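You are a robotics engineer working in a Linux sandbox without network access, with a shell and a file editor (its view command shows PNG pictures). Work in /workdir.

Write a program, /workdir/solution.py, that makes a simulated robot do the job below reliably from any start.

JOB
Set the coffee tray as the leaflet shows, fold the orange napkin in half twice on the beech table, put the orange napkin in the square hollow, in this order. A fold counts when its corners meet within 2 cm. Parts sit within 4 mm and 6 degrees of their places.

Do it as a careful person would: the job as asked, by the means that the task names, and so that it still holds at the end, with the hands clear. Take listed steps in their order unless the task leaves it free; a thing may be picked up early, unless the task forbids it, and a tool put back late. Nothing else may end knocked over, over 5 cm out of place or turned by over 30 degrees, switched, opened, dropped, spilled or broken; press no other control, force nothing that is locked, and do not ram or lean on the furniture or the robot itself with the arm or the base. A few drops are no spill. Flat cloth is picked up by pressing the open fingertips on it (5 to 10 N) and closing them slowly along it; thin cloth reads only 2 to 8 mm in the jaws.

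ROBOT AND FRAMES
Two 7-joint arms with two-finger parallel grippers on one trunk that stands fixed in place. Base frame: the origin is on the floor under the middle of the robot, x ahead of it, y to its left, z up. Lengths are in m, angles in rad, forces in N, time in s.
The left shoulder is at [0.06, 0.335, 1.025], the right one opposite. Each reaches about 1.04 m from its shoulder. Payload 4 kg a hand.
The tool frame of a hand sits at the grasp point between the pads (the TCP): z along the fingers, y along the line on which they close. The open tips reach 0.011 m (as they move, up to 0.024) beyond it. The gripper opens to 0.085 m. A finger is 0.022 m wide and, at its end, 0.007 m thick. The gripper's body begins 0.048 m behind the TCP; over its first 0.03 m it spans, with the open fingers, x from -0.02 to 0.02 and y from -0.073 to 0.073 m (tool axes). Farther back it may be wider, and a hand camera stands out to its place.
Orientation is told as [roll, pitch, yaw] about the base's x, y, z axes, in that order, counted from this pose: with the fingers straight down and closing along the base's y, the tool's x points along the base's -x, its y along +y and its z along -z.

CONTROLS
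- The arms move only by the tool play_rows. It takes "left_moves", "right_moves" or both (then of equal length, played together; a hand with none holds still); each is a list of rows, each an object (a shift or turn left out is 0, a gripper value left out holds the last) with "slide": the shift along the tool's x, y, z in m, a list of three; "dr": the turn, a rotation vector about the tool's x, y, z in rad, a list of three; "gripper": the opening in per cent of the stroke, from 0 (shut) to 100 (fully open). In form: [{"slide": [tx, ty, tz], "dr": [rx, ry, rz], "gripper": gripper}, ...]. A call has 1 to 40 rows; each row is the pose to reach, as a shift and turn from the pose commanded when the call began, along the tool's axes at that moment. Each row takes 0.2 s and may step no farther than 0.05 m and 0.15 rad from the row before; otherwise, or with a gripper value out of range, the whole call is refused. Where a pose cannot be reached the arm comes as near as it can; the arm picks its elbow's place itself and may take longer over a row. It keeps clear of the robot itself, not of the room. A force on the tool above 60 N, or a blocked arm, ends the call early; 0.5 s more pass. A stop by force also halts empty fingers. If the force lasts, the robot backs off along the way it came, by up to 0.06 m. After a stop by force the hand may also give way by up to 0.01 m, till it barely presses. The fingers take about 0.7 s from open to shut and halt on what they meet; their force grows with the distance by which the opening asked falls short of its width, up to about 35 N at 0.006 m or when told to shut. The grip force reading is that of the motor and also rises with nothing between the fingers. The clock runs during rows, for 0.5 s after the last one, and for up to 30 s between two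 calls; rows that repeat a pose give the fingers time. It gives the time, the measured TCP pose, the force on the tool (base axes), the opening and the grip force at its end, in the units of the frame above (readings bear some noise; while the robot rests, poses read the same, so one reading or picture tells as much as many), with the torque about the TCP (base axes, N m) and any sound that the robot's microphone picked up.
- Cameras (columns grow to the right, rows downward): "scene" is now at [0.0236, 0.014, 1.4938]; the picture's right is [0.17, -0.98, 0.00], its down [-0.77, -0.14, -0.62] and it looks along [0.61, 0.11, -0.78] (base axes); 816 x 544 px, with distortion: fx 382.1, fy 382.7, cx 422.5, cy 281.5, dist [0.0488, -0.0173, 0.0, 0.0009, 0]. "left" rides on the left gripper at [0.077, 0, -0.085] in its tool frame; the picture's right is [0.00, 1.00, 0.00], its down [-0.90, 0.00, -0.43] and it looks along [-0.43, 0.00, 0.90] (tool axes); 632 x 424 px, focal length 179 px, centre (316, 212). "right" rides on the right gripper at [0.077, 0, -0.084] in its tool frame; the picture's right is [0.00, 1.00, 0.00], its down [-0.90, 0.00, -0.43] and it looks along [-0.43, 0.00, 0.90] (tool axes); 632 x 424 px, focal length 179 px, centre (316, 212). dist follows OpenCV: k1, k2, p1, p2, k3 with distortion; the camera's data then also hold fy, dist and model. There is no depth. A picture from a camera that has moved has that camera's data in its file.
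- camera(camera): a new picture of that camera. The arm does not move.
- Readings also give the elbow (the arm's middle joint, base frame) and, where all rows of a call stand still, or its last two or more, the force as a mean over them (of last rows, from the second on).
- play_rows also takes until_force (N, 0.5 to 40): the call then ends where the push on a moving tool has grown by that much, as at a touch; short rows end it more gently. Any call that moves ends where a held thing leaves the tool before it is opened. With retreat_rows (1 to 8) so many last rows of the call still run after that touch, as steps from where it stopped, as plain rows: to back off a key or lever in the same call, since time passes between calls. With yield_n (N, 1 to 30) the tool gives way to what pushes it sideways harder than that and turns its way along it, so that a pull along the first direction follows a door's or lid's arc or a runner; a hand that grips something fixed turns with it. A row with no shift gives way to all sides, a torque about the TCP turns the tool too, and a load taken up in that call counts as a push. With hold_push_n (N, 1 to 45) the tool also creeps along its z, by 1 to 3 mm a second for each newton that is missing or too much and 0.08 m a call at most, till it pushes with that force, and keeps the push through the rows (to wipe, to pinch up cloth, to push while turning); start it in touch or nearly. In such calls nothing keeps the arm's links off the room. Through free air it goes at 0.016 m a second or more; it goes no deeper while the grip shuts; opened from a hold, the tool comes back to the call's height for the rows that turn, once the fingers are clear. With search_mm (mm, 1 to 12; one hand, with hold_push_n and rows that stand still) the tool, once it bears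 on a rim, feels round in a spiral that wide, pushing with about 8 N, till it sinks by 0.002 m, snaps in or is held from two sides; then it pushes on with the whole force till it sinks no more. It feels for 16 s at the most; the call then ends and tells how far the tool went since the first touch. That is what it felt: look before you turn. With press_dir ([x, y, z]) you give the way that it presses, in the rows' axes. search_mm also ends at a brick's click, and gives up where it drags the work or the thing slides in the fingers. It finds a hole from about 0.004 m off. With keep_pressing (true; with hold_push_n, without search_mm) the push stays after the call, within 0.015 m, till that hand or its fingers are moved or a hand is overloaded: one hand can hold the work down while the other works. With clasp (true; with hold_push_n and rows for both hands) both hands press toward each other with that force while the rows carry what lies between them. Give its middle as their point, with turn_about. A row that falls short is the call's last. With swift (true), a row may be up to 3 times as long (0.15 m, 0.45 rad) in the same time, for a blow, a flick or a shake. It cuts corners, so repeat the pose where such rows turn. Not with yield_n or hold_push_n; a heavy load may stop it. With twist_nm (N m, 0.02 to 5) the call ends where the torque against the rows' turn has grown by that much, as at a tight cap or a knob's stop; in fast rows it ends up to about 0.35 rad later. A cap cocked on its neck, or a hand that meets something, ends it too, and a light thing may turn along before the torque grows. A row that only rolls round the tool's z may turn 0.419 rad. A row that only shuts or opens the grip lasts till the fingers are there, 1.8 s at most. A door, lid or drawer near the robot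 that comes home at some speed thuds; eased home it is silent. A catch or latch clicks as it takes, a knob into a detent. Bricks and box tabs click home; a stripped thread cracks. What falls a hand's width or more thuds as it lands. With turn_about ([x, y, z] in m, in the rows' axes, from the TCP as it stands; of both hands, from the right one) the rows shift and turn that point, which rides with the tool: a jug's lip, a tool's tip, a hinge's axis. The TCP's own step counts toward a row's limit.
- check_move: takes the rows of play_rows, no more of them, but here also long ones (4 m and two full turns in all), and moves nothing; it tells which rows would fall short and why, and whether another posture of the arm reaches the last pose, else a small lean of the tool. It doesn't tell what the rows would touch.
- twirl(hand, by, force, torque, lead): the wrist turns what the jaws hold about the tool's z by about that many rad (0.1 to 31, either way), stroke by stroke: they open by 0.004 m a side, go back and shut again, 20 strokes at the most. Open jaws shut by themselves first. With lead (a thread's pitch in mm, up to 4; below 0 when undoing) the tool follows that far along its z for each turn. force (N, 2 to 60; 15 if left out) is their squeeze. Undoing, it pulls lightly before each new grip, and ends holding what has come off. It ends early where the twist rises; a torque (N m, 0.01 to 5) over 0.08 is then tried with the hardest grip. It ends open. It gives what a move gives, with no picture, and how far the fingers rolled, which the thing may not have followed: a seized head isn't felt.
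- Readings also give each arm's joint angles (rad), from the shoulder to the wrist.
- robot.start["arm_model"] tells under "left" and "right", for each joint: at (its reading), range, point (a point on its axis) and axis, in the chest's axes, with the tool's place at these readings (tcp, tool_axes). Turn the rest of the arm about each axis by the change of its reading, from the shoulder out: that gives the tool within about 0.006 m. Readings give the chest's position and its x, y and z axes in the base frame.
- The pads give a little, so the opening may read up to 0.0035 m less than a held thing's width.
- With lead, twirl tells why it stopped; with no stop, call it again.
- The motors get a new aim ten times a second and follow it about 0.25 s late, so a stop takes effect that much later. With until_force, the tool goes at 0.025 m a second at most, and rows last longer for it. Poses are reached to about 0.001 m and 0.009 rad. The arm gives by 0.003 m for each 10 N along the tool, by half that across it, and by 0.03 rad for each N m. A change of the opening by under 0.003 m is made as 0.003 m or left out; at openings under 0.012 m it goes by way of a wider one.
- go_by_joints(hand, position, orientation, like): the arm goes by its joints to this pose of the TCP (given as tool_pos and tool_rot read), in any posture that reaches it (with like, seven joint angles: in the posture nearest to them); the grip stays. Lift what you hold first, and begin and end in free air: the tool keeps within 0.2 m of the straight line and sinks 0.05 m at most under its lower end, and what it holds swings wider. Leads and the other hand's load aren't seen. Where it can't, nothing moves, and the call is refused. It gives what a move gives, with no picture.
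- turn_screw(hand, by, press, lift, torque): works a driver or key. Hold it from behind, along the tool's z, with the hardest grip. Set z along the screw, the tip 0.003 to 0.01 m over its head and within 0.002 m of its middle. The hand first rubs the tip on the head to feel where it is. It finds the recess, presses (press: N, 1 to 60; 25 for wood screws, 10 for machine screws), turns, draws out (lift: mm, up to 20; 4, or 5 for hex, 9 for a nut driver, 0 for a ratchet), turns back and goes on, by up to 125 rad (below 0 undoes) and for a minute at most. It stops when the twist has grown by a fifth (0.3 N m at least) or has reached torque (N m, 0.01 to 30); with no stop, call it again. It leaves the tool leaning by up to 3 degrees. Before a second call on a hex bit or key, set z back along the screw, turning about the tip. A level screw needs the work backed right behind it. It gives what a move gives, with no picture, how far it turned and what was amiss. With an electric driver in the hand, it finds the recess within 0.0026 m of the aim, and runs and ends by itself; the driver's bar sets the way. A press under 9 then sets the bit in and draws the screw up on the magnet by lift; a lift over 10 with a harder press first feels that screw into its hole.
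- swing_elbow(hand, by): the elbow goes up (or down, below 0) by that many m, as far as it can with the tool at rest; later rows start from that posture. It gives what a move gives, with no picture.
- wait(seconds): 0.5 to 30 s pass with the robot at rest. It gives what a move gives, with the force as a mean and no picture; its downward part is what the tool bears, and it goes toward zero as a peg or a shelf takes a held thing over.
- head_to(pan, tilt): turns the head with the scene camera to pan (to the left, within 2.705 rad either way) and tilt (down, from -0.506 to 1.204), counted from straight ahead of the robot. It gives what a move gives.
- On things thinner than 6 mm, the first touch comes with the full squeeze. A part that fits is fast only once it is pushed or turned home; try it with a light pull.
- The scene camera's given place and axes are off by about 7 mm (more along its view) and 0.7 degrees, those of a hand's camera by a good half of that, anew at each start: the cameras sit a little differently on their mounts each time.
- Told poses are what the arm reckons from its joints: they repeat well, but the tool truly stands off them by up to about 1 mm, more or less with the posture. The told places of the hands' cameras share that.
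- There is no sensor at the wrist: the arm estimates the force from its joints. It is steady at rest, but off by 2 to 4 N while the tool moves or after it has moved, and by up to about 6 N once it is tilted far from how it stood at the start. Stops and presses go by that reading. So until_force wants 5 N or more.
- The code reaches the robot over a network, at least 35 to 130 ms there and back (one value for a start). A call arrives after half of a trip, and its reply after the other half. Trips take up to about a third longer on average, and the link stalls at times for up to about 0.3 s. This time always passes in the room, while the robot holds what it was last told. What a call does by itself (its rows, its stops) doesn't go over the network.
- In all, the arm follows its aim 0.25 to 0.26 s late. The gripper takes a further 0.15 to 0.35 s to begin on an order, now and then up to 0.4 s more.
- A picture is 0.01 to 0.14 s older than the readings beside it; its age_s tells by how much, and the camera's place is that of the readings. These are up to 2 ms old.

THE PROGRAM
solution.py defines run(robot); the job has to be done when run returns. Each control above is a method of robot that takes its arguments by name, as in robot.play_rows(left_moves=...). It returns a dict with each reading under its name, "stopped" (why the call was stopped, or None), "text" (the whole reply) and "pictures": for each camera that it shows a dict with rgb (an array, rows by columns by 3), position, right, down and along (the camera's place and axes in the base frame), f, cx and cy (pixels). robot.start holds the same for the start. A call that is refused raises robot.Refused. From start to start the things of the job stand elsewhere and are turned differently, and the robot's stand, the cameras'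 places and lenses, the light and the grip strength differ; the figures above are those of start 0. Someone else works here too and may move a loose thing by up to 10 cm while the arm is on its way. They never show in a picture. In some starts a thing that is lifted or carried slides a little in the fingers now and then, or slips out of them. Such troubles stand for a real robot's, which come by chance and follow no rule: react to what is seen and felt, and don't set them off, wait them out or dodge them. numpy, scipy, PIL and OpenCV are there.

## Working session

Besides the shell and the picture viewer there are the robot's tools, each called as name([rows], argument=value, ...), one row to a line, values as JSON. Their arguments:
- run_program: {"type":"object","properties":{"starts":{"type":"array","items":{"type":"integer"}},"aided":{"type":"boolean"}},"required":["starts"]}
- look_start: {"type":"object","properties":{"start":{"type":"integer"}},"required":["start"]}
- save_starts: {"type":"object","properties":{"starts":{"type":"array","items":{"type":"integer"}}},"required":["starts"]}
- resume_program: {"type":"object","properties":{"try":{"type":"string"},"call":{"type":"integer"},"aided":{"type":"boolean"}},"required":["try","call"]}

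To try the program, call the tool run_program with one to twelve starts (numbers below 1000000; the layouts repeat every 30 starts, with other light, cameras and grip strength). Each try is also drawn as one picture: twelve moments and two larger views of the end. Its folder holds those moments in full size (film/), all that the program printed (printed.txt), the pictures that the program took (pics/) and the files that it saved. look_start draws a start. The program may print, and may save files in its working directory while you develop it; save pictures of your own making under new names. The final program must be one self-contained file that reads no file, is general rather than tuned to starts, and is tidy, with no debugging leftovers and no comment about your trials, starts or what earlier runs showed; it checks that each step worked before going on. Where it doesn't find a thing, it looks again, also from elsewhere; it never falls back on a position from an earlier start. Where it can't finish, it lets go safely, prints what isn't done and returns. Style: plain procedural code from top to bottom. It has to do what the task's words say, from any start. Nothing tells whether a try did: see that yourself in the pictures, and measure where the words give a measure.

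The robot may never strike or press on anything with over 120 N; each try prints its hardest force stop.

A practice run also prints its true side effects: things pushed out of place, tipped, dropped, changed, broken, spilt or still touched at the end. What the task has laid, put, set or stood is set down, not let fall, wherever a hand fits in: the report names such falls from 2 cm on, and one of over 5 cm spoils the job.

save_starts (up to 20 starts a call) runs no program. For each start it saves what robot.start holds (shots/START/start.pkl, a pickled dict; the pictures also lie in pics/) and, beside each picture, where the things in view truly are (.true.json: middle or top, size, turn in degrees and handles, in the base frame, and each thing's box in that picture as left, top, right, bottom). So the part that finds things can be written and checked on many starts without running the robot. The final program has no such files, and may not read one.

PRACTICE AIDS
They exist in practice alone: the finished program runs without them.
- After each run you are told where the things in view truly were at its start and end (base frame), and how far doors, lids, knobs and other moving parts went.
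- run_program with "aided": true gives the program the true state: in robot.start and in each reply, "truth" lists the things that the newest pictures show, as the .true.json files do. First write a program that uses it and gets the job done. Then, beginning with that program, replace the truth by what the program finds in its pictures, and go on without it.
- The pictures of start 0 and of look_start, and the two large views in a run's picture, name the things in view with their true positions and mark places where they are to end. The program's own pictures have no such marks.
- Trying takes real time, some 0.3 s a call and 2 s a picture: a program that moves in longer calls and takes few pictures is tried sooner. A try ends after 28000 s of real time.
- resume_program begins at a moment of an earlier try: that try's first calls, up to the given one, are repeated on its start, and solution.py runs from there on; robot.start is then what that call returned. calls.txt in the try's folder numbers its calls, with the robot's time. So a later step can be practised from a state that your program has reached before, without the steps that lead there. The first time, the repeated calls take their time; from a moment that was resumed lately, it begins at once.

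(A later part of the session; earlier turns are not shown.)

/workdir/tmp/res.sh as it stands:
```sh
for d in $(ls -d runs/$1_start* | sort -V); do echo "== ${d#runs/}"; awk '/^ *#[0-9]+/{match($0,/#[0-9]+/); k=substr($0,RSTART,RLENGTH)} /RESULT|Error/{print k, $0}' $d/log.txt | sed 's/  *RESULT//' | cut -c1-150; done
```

```bash
cd /workdir; ls; ls src; wc -l src/*; cat mk.sh; sh tmp/res.sh 017 | head -150
```

```text
mk.sh
pics
runs
shots
solution.py
src
start0
tmp
a_core.py
b_things.py
c_parts.py
d_napkin.py
w_run.py
x1.py
x2.py
x3.py
x4.py
x5.py
x6.py
x7.py
x8.py
x_lib.py
z_dev.py
   382 src/a_core.py
   333 src/b_things.py
   441 src/c_parts.py
   328 src/d_napkin.py
    10 src/w_run.py
    17 src/x1.py
    26 src/x2.py
    38 src/x3.py
    33 src/x4.py
    26 src/x5.py
    55 src/x6.py
    45 src/x7.py
    30 src/x8.py
   116 src/x_lib.py
    69 src/z_dev.py
  1949 total
#!/bin/bash
# mk.sh [extra files]: practice build;  mk.sh final: the plain program
cd /workdir
if [ "$1" = final ]; then cat src/[a-w]_*.py | grep -v 'world\["score"\]' > solution.py; else cat src/[a-w]_*.py "$@" src/z_dev.py > solution.py; fi
python3 -c "import ast;ast.parse(open('solution.py').read())" && wc -l solution.py
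== 017_start2
#124 spread 122T
#136 fold1 [54, 125, 1] [-1, 9, 0] [-10, 7, 0] [20, -293, 0] max 302 top 18 (0.003, 0.022, 0.0, 0.036)
#150 fold2 [204, 85, 3] [-123, -81, -2] [-20, 39, 1] [-113, -136, -2] max 176 top 33 True -0.015 0.5 0.0
#153 regrasp 0.002 0.0016
#166 put [200, -96, 4] [-153, -183, 16] [-28, -107, 10] [-116, -73, 4] max 239 top 42 True 0.04
== 017_start4
#154 spread 1222T
#166 fold1 [49, 147, 1] [6, -4, 2] [-4, -3, 4] [8, -295, 0] max 298 top 10 (0.02, 0.02, 0.8, 0.036)
#180 fold2 [116, 37, 1] [-12, -17, 0] [-55, -42, 0] [-7, -12, 0] max 82 top 29 True 0.0 0.0 0.0
#183 regrasp 0.002 0.0029
#190 put [113, -197, 24] [-14, -27, -13] [-51, -41, -14] [-2, 0, -1] max 68 top 41 True 0.055
#339 spread 22222T
#351 fold1 [78, 147, 1] [16, 10, 6] [-4, 13, 8] [-21, -289, 0] max 301 top 21 (0.003, 0.022, 0.0, 0.036)
#365 fold2 [133, 41, 17] [-28, -15, -6] [23, -11, 0] [-10, -14, -16] max 43 top 51 True 0.0 0.5 0.55
#381 put [103, -204, 19] [-26, -57, -2] [7, -49, 6] [-1, 24, -16] max 85 top 43 True 0.0
#435 spread failed 2
== 017_start5
#389 spread failed 122222222222222
#414 spread failed 2
== 017_start10
#102 spread 12T
#114 fold1 [59, 160, 3] [-5, -9, 10] [1, -6, 1] [-12, -294, 0] max 300 top 14 (0.02, 0.02, 0.8, 0.036)
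#128 fold2 [109, 39, 7] [-16, -27, 3] [-42, -22, 6] [15, -5, -6] max 47 top 25 True -0.015 0.5 0.0
#131 regrasp 0.002 0.0015
#144 put [67, -205, 24] [-10, -59, -7] [-34, -32, 2] [23, 9, -8] max 75 top 38 True 0.04
#230 spread 22T
#242 fold1 [53, 154, 4] [-1, -6, -1] [-9, -5, -2] [7, -293, 0] max 298 top 12 (0.003, 0.022, 0.0, 0.036)
#256 fold2 [61, 11, 7] [3, -2, 1] [-19, -10, 8] [9, -9, -6] max 22 top 25 True -0.015 0.0 0.0
#259 regrasp 0.0024 0.002
#266 put [73, -217, 16] [1, -6, -1] [-20, -9, 5] [9, -3, -7] max 22 top 41 True 0.055
#359 spread 22T
#371 fold1 [75, 148, 3] [-4, 12, -1] [-3, 8, 0] [-18, -290, -2] max 302 top 14 (0.012, 0.024, 0.0, 0.04)
#385 fold2 [167, 90, 1] [-109, -72, 0] [-21, 53, -1] [-61, -121, 1] max 135 top 27 True 0.0 0.0 0.55
#397 put [186, -204, 20] [-127, -52, -11] [-94, -86, -3] [-5, 39, -8] max 152 top 37 True 0.0
#419 spread failed 
== 017_start12
#146 spread 1222T
#158 fold1 [56, 156, 2] [-6, 3, 7] [3, 9, 1] [-2, -297, -1] max 300 top 13 (0.012, 0.024, 0.0, 0.04)
#172 fold2 [180, 86, 1] [-91, -46, 0] [0, -17, 0] [-63, -44, 0] max 101 top 28 True 0.0 0.0 0.0
#175 regrasp 0.0016 0.002
#182 put [204, -158, 6] [-98, -40, 15] [-10, -14, 16] [-52, -38, -5] max 106 top 37 True 0.055
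== 017_start13
#112 spread 12T
#124 fold1 [60, 168, 3] [-5, -7, -2] [-110, -84, 0] [101, -216, -2] max 300 top 12 (0.02, 0.02, 0.8, 0.036)
#138 fold2 [159, 108, 1] [-82, -76, 3] [-134, -60, 6] [40, -24, 1] max 146 top 35 True 0.0 0.5 0.0
#141 regrasp 0.002 0.002
#148 put [166, -128, 1] [-83, -80, 16] [-136, -63, 14] [40, -20, 0] max 150 top 41 True 0.055
#261 spread 222T
#273 fold1 [57, 164, 7] [-4, -5, -4] [-6, -2, 2] [-3, -296, -6] max 298 top 12 (0.003, 0.022, 0.0, 0.036)
#287 fold2 [82, 26, 10] [0, -5, -2] [-13, -5, -4] [5, -1, -5] max 14 top 20 True -0.015 0.5 0.55
#307 put [95, -217, 28] [0, -15, -12] [-12, -1, -5] [4, 4, -6] max 20 top 33 True 0.0
#374 spread failed 12
== 017_start14
#217 spread 1222222T
#229 fold1 [66, 151, 1] [-6, -15, 10] [3, -15, 0] [3, -291, 0] max 306 top 18 (0.003, 0.022, 0.0, 0.036)
#243 fold2 [190, 104, 1] [-61, -92, 13] [-155, 37, 4] [-14, -155, 0] max 206 top 51 True -0.015 0.5 0.0
#246 regrasp 0.0017 0.0003
#259 put [243, -218, 23] [-91, -52, -3] [-188, 2, 4] [5, 26, -9] max 188 top 52 True 0.055
#375 spread 222T
#387 fold1 [37, 133, 1] [26, 17, 5] [-10, 24, 8] [22, -291, 6] max 308 top 15 (0.012, 0.024, 0.0, 0.04)
#401 fold2 [84, 16, 3] [-20, -10, 1] [-17, -43, 0] [-1, -2, -2] max 48 top 34 True -0.015 0.0 0.55
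#413 put [98, -225, 15] [-22, -15, -5] [-19, -37, 0] [-2, 2, -6] max 41 top 38 True 0.0
== 017_start15
#100 spread 12T
#112 fold1 [60, 136, 1] [-6, 9, 0] [-9, 6, 0] [13, -291, 0] max 300 top 17 (0.012, 0.024, 0.0, 0.04)
#126 fold2 [188, 109, 2] [-135, -106, -1] [-131, -1, 0] [17, -102, -1] max 171 top 35 True -0.015 0.0 0.55
#138 put [222, -201, 20] [-148, -48, -10] [-97, 2, 3] [-27, 40, -19] max 155 top 34 True 0.0
== 017_start16
#127 spread 122T
#139 fold1 [59, 167, 3] [-5, -8, 0] [-4, -2, 1] [-6, -296, -2] max 298 top 14 (0.02, 0.02, 0.8, 0.036)
#153 fold2 [114, 58, 7] [-20, -20, -5] [-27, -17, 0] [4, -4, -6] max 31 top 33 True 0.0 0.0 0.55
#169 put [92, -191, 27] [-11, -51, -16] [-25, -26, -5] [7, 5, -12] max 58 top 38 True 0.0
#276 spread 122T
#288 fold1 [63, 169, 1] [0, -1, 1] [-2, 8, 11] [-10, -298, 0] max 298 top 27 (0.003, 0.022, 0.0, 0.036)
#302 fold2 [165, 97, 1] [-69, -96, 0] [-104, 3, 0] [28, -74, 0] max 118 top 33 True 0.0 0.5 0.0
#305 regrasp 0.0019 0.0016
#318 put [174, -140, 1] [-67, -114, 9] [-105, -21, 8] [37, -59, 0] max 133 top 41 True 0.04
#403 spread failed 122
== 017_start17
#124 spread 122T
#136 fold1 [56, 153, 1] [5, 5, 9] [-3, 14, 0] [-4, -297, 0] max 302 top 15 (0.003, 0.022, 0.0, 0.036)
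#150 fold2 [121, 40, 1] [-32, -19, 0] [1, 6, 6] [-11, -37, 0] max 38 top 33 True 0.0 0.5 0.55
#162 put [100, -192, 17] [-21, -38, -8] [-13, -37, -4] [7, 6, -1] max 52 top 41 True 0.0
#379 spread failed 22222T222
== 017_start22
#101 spread 12T
#113 fold1 [50, 159, 1] [2, -7, 3] [-3, -6, 0] [7, -295, 0] max 301 top 10 (0.02, 0.02, 0.8, 0.036)
#127 fold2 [74, 25, 1] [3, -5, 3] [-1, -11, 0] [3, 0, 0] max 11 top 22 True -0.015 0.5 0.0
#130 regrasp 0.0029 0.0024
#137 put [77, -207, 15] [4, -7, 3] [-10, -6, -6] [4, 1, 0] max 13 top 41 True 0.055
#346 spread 2222222T
#358 fold1 [58, 162, 1] [0, -13, 5] [1, -3, 4] [-8, -289, 0] max 292 top 16 (0.003, 0.022, 0.0, 0.036)
#372 fold2 [85, 25, 4] [6, -9, 4] [-10, -18, -3] [7, 0, 0] max 20 top 19 True -0.015 0.0 0.55
#384 put [66, -225, 13] [5, -19, 3] [-5, -6, -10] [13, 12, 6] max 32 top 34 True 0.0
#407 spread failed 
== 017_start26
#127 spread 122T
#143 fold1 [81, 145, 13] [-13, -19, -6] [11, -17, 0] [-5, -291, -12] max 308 top 27 (0.003, 0.022, 0.0, 0.036)
#157 fold2 [73, 116, 1] [-14, -142, 6] [-121, 93, 6] [106, -197, 0] max 223 top 39 True -0.015 0.5 0.55
#169 put [78, -119, 1] [6, -153, 11] [-131, -18, 12] [119, -85, 2] max 153 top 46 True 0.0
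#323 spread 22222T
#335 fold1 [59, 140, 1] [-3, -3, 6] [9, 9, 14] [-6, -296, 0] max 296 top 15 (0.012, 0.024, 0.0, 0.04)
#349 fold2 [183, 94, 1] [-104, -84, 9] [-91, -20, 0] [27, -81, 0] max 133 top 33 True -0.015 0.0 0.0
#352 regrasp 0.0019 0.0019
#365 put [155, -131, 1] [-69, -129, 8] [-84, -79, 8] [38, -41, 0] max 146 top 43 True 0.04
#405 spread failed 1
```

```bash
cd /workdir; cat src/d_napkin.py; cat src/x7.py
```

```text
# ---------------------------------------------------------------- handling cloth

NAPKIN_SIDE = 0.29
PINCH_OPENING = 0.04
AHEAD, LEFTWARD = LEVEL[:2]
INWARD = {"left": -np.pi / 2, "right": np.pi / 2}


def heading_of(vector):
    return np.arctan2(vector[1], vector[0])


def in_lane(x, y, z):
    """A point with its y counted from the middle of the free lane between the trays."""
    left = placed(world["blue tray"], rectangle(BLUE_TRAY_SIZE)[0])[:, 1].min()
    right = placed(world["tray"], rectangle(TRAY_SIZE)[0])[:, 1].max()
    return np.array([x, y + (left + right) / 2 + 0.01, z])


def fingertips(hand):
    position, axes = pose(hand)
    return position + tip_length(0.0) * axes[:, 2]


def holding():
    return [hand for hand in HANDS if 0.001 < width(hand) < 0.015]


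def tip_pose(hand, tip, axes):
    """The pose that has the shut fingertips at this point, leaning as much more as the reach needs."""
    hinge = direction(bearing(hand, tip) - np.pi / 2)
    for angle in sorted(np.arange(-20, 45) * 0.03, key=abs):
        leaned = turn(angle * hinge) @ axes
        position = tip - tip_length(0.0) * leaned[:, 2] + 0.011 * abs(leaned[2, 0]) * UP
        if reaches(hand, position, leaned):
            break
    cloud = around(position, obstacles())
    while clearance(position, leaned, PINCH_OPENING, cloud[cloud[:, 2] > 0.02], 0.02) < 0.015:
        position = position + 0.005 * UP
    return position, leaned


def lead(ways, axes, speed):
    """Lead the fingertips through their lists of points. Tells whether they all still hold cloth."""
    move({hand: [tip_pose(hand, tip, axes[hand]) for tip in ways[hand]] for hand in ways}, speed)
    return all(hand in holding() for hand in ways)


def tilt_for(span):
    """How far the hands lean apart so that their cameras have room when their tips are this far apart."""
    return np.interp(span, [0.08, 0.22], [0.7, 0.3])


def pinch_pose(hand, spot, heading, tilt, others):
    """A pose with both fingertips level on the spot, as near to this heading and tilt as reach and room allow."""
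    cloud, choices = around(spot, obstacles()), []
    cloud = cloud[cloud[:, 2] > spot[2] + 0.001]
    body = np.vstack([grid(*np.linspace(*box, 4).T).reshape(-1, 3) for box in gripper_boxes(PINCH_OPENING)])
    bodies = np.vstack([np.zeros((0, 3))] + [placed(other, body) for other in others])
    for twist, lean in itertools.product(np.arange(-1.8, 1.9, 0.1), np.arange(0.0, 0.75, 0.1)):
        axes = tool_axes(heading + twist, lean)
        position = spot - tip_length(0.0) * axes[:, 2] + (0.003 + 0.011 * abs(axes[2, 0])) * UP
        if (reaches(hand, position, axes) and reaches(hand, position + 0.07 * UP, axes)
                and clearance(position, axes, PINCH_OPENING, bodies, 0.03) > 0.025):
            room = clearance(position, axes, PINCH_OPENING, cloud, 0.008)
            if room > 0.002:
                choices.append(((position, axes), 300 * room - abs(twist) - 8 * (lean - tilt) ** 2))
    return best_of(choices)[0]


def plan_pinch(spots, headings, tilt=0.3):
    """Poses for pinching at these spots at once, or None."""
    poses = {}
    for hand in sorted(spots, key=lambda hand: -np.linalg.norm(spots[hand] - shoulder(hand))):
        spot = at_height(spots[hand], ground_height(spots[hand]))
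        poses[hand] = pinch_pose(hand, spot, headings[hand], tilt, list(poses.values()))
        if poses[hand] is None:
            return None
    return poses


def pinch(poses, opening=PINCH_OPENING, creep=0.0):
    """Press the open fingertips on the cloth, shut them slowly and lift a little. Tells whether all hold cloth."""
    if not poses:
        return False
    hands = list(poses)
    if len(hands) == 1:
        make_room(hands[0], in_lane(0.2, -0.1 * SIDE[hands[0]], 0.0))
    move({hand: [(pose(hand)[0], axes), (position + 0.07 * UP, axes)] for hand, (position, axes) in poses.items()},
         opening=opening)
    for wider in (0.0, 0.004, 0.008):
        move({hand: [poses[hand]] for hand in hands}, 0.12)
        play({hand: [{"gripper": 100 * share * (opening + wider) / STROKE, "slide": [0, creep * (1 - share) * opening / 2, 0]}
                     for share in ((1, 1, 1, 0.8, 0.6, 0.4, 0.2, 0) if not creep else (1, 1, *np.linspace(1, 0, 13)))] for hand in hands}, hold_push_n=7)
        move({hand: [(pose(hand)[0] + z * UP, pose(hand)[1]) for z in (0.002, 0.003, 0.003, 0.004, 0.018)]
              for hand in hands}, 0.05, opening=0.0)
        hands = [hand for hand in hands if not 0.001 < width(hand) < 0.007]
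        if not hands:
            return True
        grip(hands, [opening + wider + 0.004])
    release(poses)
    return False


def release(hands, sweep=np.zeros(3)):
    """Let go, brush the pinched ridge over if asked to, and rise."""
    grip(hands, [PINCH_OPENING / 2, PINCH_OPENING])
    move({hand: [(pose(hand)[0] + sweep + z * UP, pose(hand)[1]) for z in (0.0, 0.06)] for hand in hands},
         0.1, opening=PINCH_OPENING)


def stance():
    """For the hands that hold cloth: their axes when they stand side by side, and how far apart they are."""
    hands = holding()
    if len(hands) < 2:
        return {hand: tool_axes(0.7 * INWARD[hand], 0.3) for hand in hands}, 0.06
    across = fingertips("left") - fingertips("right")
    span, axes = np.linalg.norm(across), {}
    for hand in hands:
        skew = wrap(heading_of(pose(hand)[1][:, 0]) + np.pi / 2 - heading_of(across) - INWARD[hand])
        axes[hand] = tool_axes(INWARD[hand] + np.clip(skew, -1.0, 1.0), tilt_for(span), INWARD[hand])
    return axes, span


def abreast(axes, span, *stations):
    """Lead the hands side by side through these places (x, z) of the lane."""
    return lead({hand: [in_lane(x, span / 2 * SIDE[hand], z) for x, z in stations] for hand in axes}, axes, 0.17)


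def stretch(span):
    """Move the hands apart till the cloth between them is taut. Gives the span at which it is just slack."""
    more = max(0.275 - span, 0.002) / 2
    move({hand: [(pose(hand)[0] + more * SIDE[hand] * LEFTWARD, pose(hand)[1])] for hand in HANDS},
         0.02, until_force=6)
    grip(HANDS, [0.0])
    return max(span, np.linalg.norm(fingertips("left") - fingertips("right")) - 0.012)


def draw_out(taut=False):
    """Let the napkin hang from the hands, draw it over the table's edge till it all lies on top, and lay it down."""
    axes, span = stance()
    if len(axes) == 1:
        free = OTHER[holding()[0]]
        move({free: route(free, *rest_pose(free))}, opening=PINCH_OPENING)
    if not axes:
        return release(HANDS)
    shift(axes, 0.08 * UP)
    held = abreast(axes, span, (0.1, 0.2), (0.05, 0.32))
    if held and len(axes) == 2 and not taut:
        span = stretch(span)
        axes = {hand: turn((tilt_for(span) - np.arccos(-axes[hand][2, 2])) * -SIDE[hand] * AHEAD) @ axes[hand] for hand in HANDS}
    top, x = np.hypot(NAPKIN_SIDE, NAPKIN_SIDE - span) + 0.02, 0.2
    held = len(holding()) == len(axes) and abreast(axes, span, (0.04, top), (-0.07, top), (-0.07, 0.12))
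    while held and x < 0.45:
        held = abreast(axes, span, (min(x, 0.31), 0.12 + max(x - 0.31, 0.0)))
        front = napkin_outline([look(holding()[0])])[:, 0].min() if held else 0.0
        if front > 0.025:
            break
        x += 0.06 if front < 0.005 else 0.04 - front
    if not held:
        return draw_out()
    abreast(axes, span, (min(x + 0.06, 0.33), 0.012))
    release(axes)


# ---------------------------------------------------------------- seeing cloth

def napkin_outline(views, z=0.003):
    """The outline of the largest orange patch, as it would lie at this height."""
    points = table_grid(0.0015, z)
    mask = (tint_map(views, "napkin", points) > 0.5).astype(np.uint8)
    mask = cv2.morphologyEx(mask, cv2.MORPH_OPEN, np.ones((3, 3)))
    mask = cv2.morphologyEx(mask, cv2.MORPH_CLOSE, cv2.getStructuringElement(cv2.MORPH_ELLIPSE, (11, 11)))
    contours = cv2.findContours(mask, cv2.RETR_EXTERNAL, cv2.CHAIN_APPROX_NONE)[0]
    columns, rows = max(contours, key=cv2.contourArea, default=np.zeros((1, 1, 2), int))[:, 0].T
    return points[rows, columns] * [1, 1, 0]


def see_napkin(z=0.003):
    """Raise both hands to where their cameras see the whole lane, and give the napkin's outline."""
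    poses = {hand: tip_pose(hand, in_lane(0.15, 0.19 * SIDE[hand], 0.19), tool_axes(INWARD[hand], 0.35))
             for hand in HANDS}
    for _ in range(3):
        if not move({hand: route(hand, *poses[hand]) for hand in HANDS}, opening=PINCH_OPENING):
            break
    return napkin_outline([look(hand) for hand in HANDS], z)


def area_share(outline):
    return cv2.contourArea(outline[:, :2].astype(np.float32)) / NAPKIN_SIDE ** 2


def just_inside(outline, point):
    """A spot on the cloth beside this point of its outline, clear of the table's edge."""
    contour = outline[:, :2].astype(np.float32)
    ways = [way for way in ring(36) if cv2.pointPolygonTest(contour, (point + 0.025 * way)[:2], False) > 0]
    return np.maximum(point + 0.024 * unit(sum(ways, np.zeros(3))), [0.04, -1.0, 0.0])


def corners_of(outline):
    """The corners of an oblong outline (near right, far right, far left, near left), and how blunt each is."""
    angle = np.radians((cv2.minAreaRect(outline[:, :2].astype(np.float32))[2] + 45) % 90 - 45)
    corners = []
    for quarter in (-2, -1, 0, 1):
        sides = np.array([direction(angle + (quarter + step) * np.pi / 2) for step in (0, 1)])
        tip = outline[(outline @ sides.sum(0)).argmax()]
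        corners.append((outline[np.linalg.norm(outline - tip, axis=1) < 0.03] @ sides.T).max(0) @ sides)
    return np.array(corners), cKDTree(outline).query(corners)[0]


def near_corners(outline):
    """The two corners toward the robot, if the napkin lies open with a whole edge between them."""
    (right, _, _, left), blunt = corners_of(outline)
    world["score"] = np.linalg.norm(left - right), blunt, area_share(outline)
    if abs(np.linalg.norm(left - right) - NAPKIN_SIDE) < 0.016 and blunt[[0, 3]].max() < 0.012 and area_share(outline) > 0.6:
        return {"left": left, "right": right}


def likely_edges(outline):
    """Pairs of points that may lie on one edge of the napkin, the likeliest first: tips with a straight run between."""
    points = outline[::4]
    arms = [unit(np.roll(points, step, 0) - points) for step in (-4, 4)]
    angle = np.arctan2(np.cross(*arms)[:, 2], (arms[0] * arms[1]).sum(1)) % (2 * np.pi)
    bunched = np.clip(points[:, 0] - points[:, 0].max() + 0.07, 0.0, None)
    worth = 0.1 * np.clip(np.pi - angle, -0.5, 1.5) - 0.5 * points[:, 0] - 1.5 * bunched
    choices = []
    for first, count in itertools.product(range(len(points)), range(12, len(points) // 2)):
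        run = np.arange(first, first + count) % len(points)
        ends = points[run[[0, -1]]]
        chord = np.linalg.norm(ends[1] - ends[0])
        if 0.1 < chord < NAPKIN_SIDE + 0.02:
            bend = np.abs(np.cross(points[run] - ends[0], unit(ends[1] - ends[0]))).max()
            choices.append((ends, 0.6 * chord + worth[run[[0, -1]]].sum() - 2.5 * bend))
    edges = []
    while choices and len(edges) < 3:
        edges.append(best_of(choices)[0])
        choices = [choice for choice in choices if np.abs(choice[0] - edges[-1]).max() > 0.03]
    return edges


# ---------------------------------------------------------------- opening and folding the napkin

def lift_by_tip(outline):
    """Hang the napkin from the tip that points at the robot, and lay it down again."""
    spot = just_inside(outline, outline[outline[:, 0].argmin()])
    hand = nearer_hand(spot)
    if pinch(plan_pinch({hand: spot}, {hand: 0.5 * INWARD[hand]})):
        draw_out()


def lift_by_edge(outline):
    """Hang the napkin from what looks like an edge, and lay it down more open than it was.

    An oblong that is too narrow has a strip turned in along a side; hung by a side, it lets that strip fall.
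    """
    corners, edges = corners_of(outline)[0], likely_edges(outline)
    box = np.prod(cv2.minAreaRect(outline[:, :2].astype(np.float32))[1]) / NAPKIN_SIDE ** 2
    if area_share(outline) > max(0.84 * box, 0.38):
        edges = [corners[2:], corners[:2]] + edges
    for edge in edges:
        spots = sorted((just_inside(outline, end) for end in edge), key=lambda spot: -spot[1] - 0.2 * spot[0] * np.sign(edge[:, 1].mean()))
        across = spots[0] - spots[1]
        skew = np.clip(heading_of(across) - np.pi / 2, -0.6, 0.6)
        poses = plan_pinch(dict(zip(HANDS, spots)), {hand: INWARD[hand] + skew for hand in HANDS}, tilt_for(max(across[1], abs(across[0]) - 0.08)))
        if poses:
            return pinch(poses) and draw_out()
    lift_by_tip(outline)


def pinch_sides(corners, depth, inset, toe=0.0, opening=PINCH_OPENING):
    """Pinch both sides of the open napkin so far from its near edge."""
    across = unit(corners["left"] - corners["right"])
    spots = {hand: corners[hand] + depth * np.cross(across, UP) - inset * SIDE[hand] * across for hand in HANDS}
    return pinch(plan_pinch(spots, {hand: heading_of(-SIDE[hand] * across) + toe * SIDE[hand] for hand in HANDS}), opening)


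def turn_over(corners):
    if pinch_sides(corners, *V["turn"]):
        draw_out(taut=True)
        return True


def fold_once(corners):
    """Lift the napkin by its middle line, so that its halves hang together, and lay them down."""
    if not pinch_sides(corners, NAPKIN_SIDE / 2 - 0.001, 0.02):
        return False
    held = abreast(*stance(), (0.17, 0.18), (-0.06, 0.18), (-0.06, 0.05), (0.14, 0.04), (0.18, 0.008))
    release(HANDS, 0.04 * AHEAD)
    return held


def fold_again(outline):
    """Lift the folded napkin by its middle once more, and lay it down toward the right."""
    corners, hand = corners_of(outline)[0], "right"
    middle, along = corners.mean(0), unit(corners[2:].mean(0) - corners[:2].mean(0))
    if not pinch(plan_pinch({hand: middle + V["off"] * np.cross(along, UP)}, {hand: heading_of(along) - np.pi / 2})):
        return False
    way = [in_lane(0.14, y, z) for y, z in ((0.0, 0.16), (0.15, 0.16), (0.15, 0.145), (0.0, 0.1), (-0.08, 0.03))]
    lead({hand: way}, {hand: turn(V["lean"] * AHEAD) @ tool_axes(0.0, 0.3)}, 0.12)
    held = lead({hand: [in_lane(0.14, -0.115, V["z"])]}, {hand: turn(V["flat"] * AHEAD) @ tool_axes(0.0, 0.3)}, 0.05)
    world["ridge"] = pose(hand), width(hand)
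    grip([hand], [0.015, 0.03])
    shift([hand], -0.07 * pose(hand)[1][:, 2], speed=0.1)
    return held


def put_napkin(outline):
    """Take the napkin by its folded right edge and draw it over the rim into the square hollow."""
    corners, hand = corners_of(outline)[0], "right"
    right, left = corners[:2].mean(0), corners[2:].mean(0)
    along = unit(right - left)
    (position, axes), thickness = world["ridge"]
    if not V["flat"]:
        make_room(hand, in_lane(0.2, 0.1, 0.0))
        move({hand: [(position - z * axes[:, 2], axes) for z in (0.07, 0.07, 0.0)]}, 0.12, opening=V["op3"])
        grip([hand], V["op3"] * np.linspace(0.8, 0.0, 5))
        log('RESULT regrasp', thickness, width(hand))
        if width(hand) < 0.002:
            release([hand])
    if hand not in holding() and not pinch(plan_pinch({hand: right - 0.008 * along}, {hand: heading_of(along) + np.pi / 2}), 0.044, -1.0):
        return False
    way = placed(world["tray"], SQUARE_MIDDLE + [[0, 0.14, 0.03], [0, 0, 0.03], [0, -0.03, 0.02], [0, -0.04, 0.013]])
    held = lead({hand: way}, {hand: world["tray"][1] @ turn(0.55 * AHEAD) @ tool_axes(0.0, 0.3)}, 0.08)
    grip([hand], [0.012, 0.024])
    shift([hand], -0.07 * pose(hand)[1][:, 2], speed=0.1)
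    return held


TRACE = 'lift_by_tip lift_by_edge pinch stretch draw_out near_corners turn_over fold_once fold_again put_napkin'.split()
V = {}
def true_corners(): return np.array([to_frame(c) for c in TRUTH['orange napkin']['own_corners']]) * 1000
def result(tag, *extra):
    c = true_corners()[world.get('order', [0, 1, 2, 3])]
    log('RESULT', tag, c[0].round().astype(int).tolist(), *[(a - b).round().astype(int).tolist() for a, b in ((c[1], c[0]), (c[2], c[3]), (c[3], c[0]))], 'max %d' % max(np.linalg.norm(a - b) for a in c for b in c), 'top %d' % (1000 * TRUTH['orange napkin']['top_z'] - 740), *extra)
def late(): return time.time() - T0 > 2700
def cycle():
    world.pop('order', None); clean = False; moves = ''
    for n in range(16):
        outline = see_napkin()
        corners = near_corners(outline)
        if corners and clean: break
        if n == 15 or late(): log('RESULT spread failed', moves); return
        clean = False
        if corners: clean = turn_over(corners); moves += 'T'
        elif area_share(outline) < 0.25 and not moves.endswith('1'): lift_by_tip(outline); moves += '1'
        else: lift_by_edge(outline); moves += '2'
    log('RESULT spread', moves)
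    c = true_corners(); near = np.argsort(c[:, 0]); tr, tl = sorted(near[:2], key=lambda i: c[i, 1]); br, bl = sorted(near[2:], key=lambda i: c[i, 1])
    world['order'] = [bl, tl, tr, br]
    ok = fold_once(corners)
    if not ok: log('RESULT fold1 failed'); return
    outline = see_napkin(); result('fold1', V['turn'])
    ok = fold_again(outline)
    outline = see_napkin(0.006); result('fold2', ok, V['off'], V['lean'], V['flat'])
    if not ok: return
    ok = put_napkin(outline); outline = napkin_outline([look_at(placed(world['tray'], SQUARE_MIDDLE), 0.25)], 0.015); result('put', ok, V['op3'])
    return outline
def run(robot):
    world.clear()
    world.update(robot=robot, now=robot.start, axes=LEVEL, origin=TABLE_HEIGHT * UP, set={}, heap=np.zeros((0, 3)))
    survey(); world['heap'] = np.zeros((0, 3)); k = layout(robot)
    for rep in range(6):
        V['turn'] = [(0.012, 0.024, 0.0, 0.04), (0.02, 0.02, 0.8, 0.036), (0.003, 0.022, 0.0, 0.036)][(k + rep) % 3]
        V['off'], V['lean'] = [(0.0, 0.0), (0.0, 0.5), (-0.015, 0.5), (-0.015, 0.0)][(k + rep) % 4]
        V['flat'], V['z'], V['op3'] = [(0.0, 0.008, 0.04), (0.0, 0.006, 0.055), (0.55, 0.013, 0.0)][(k // 3 + rep) % 3]
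        outline = cycle()
        if late(): return
        if outline is not None and outline[:, 1].mean() < -0.15:
            c = corners_of(outline)[0]
            if not pinch(plan_pinch({'right': c[3] * 0.75 + c[1] * 0.25}, {'right': 0.0})): return
            draw_out()
```

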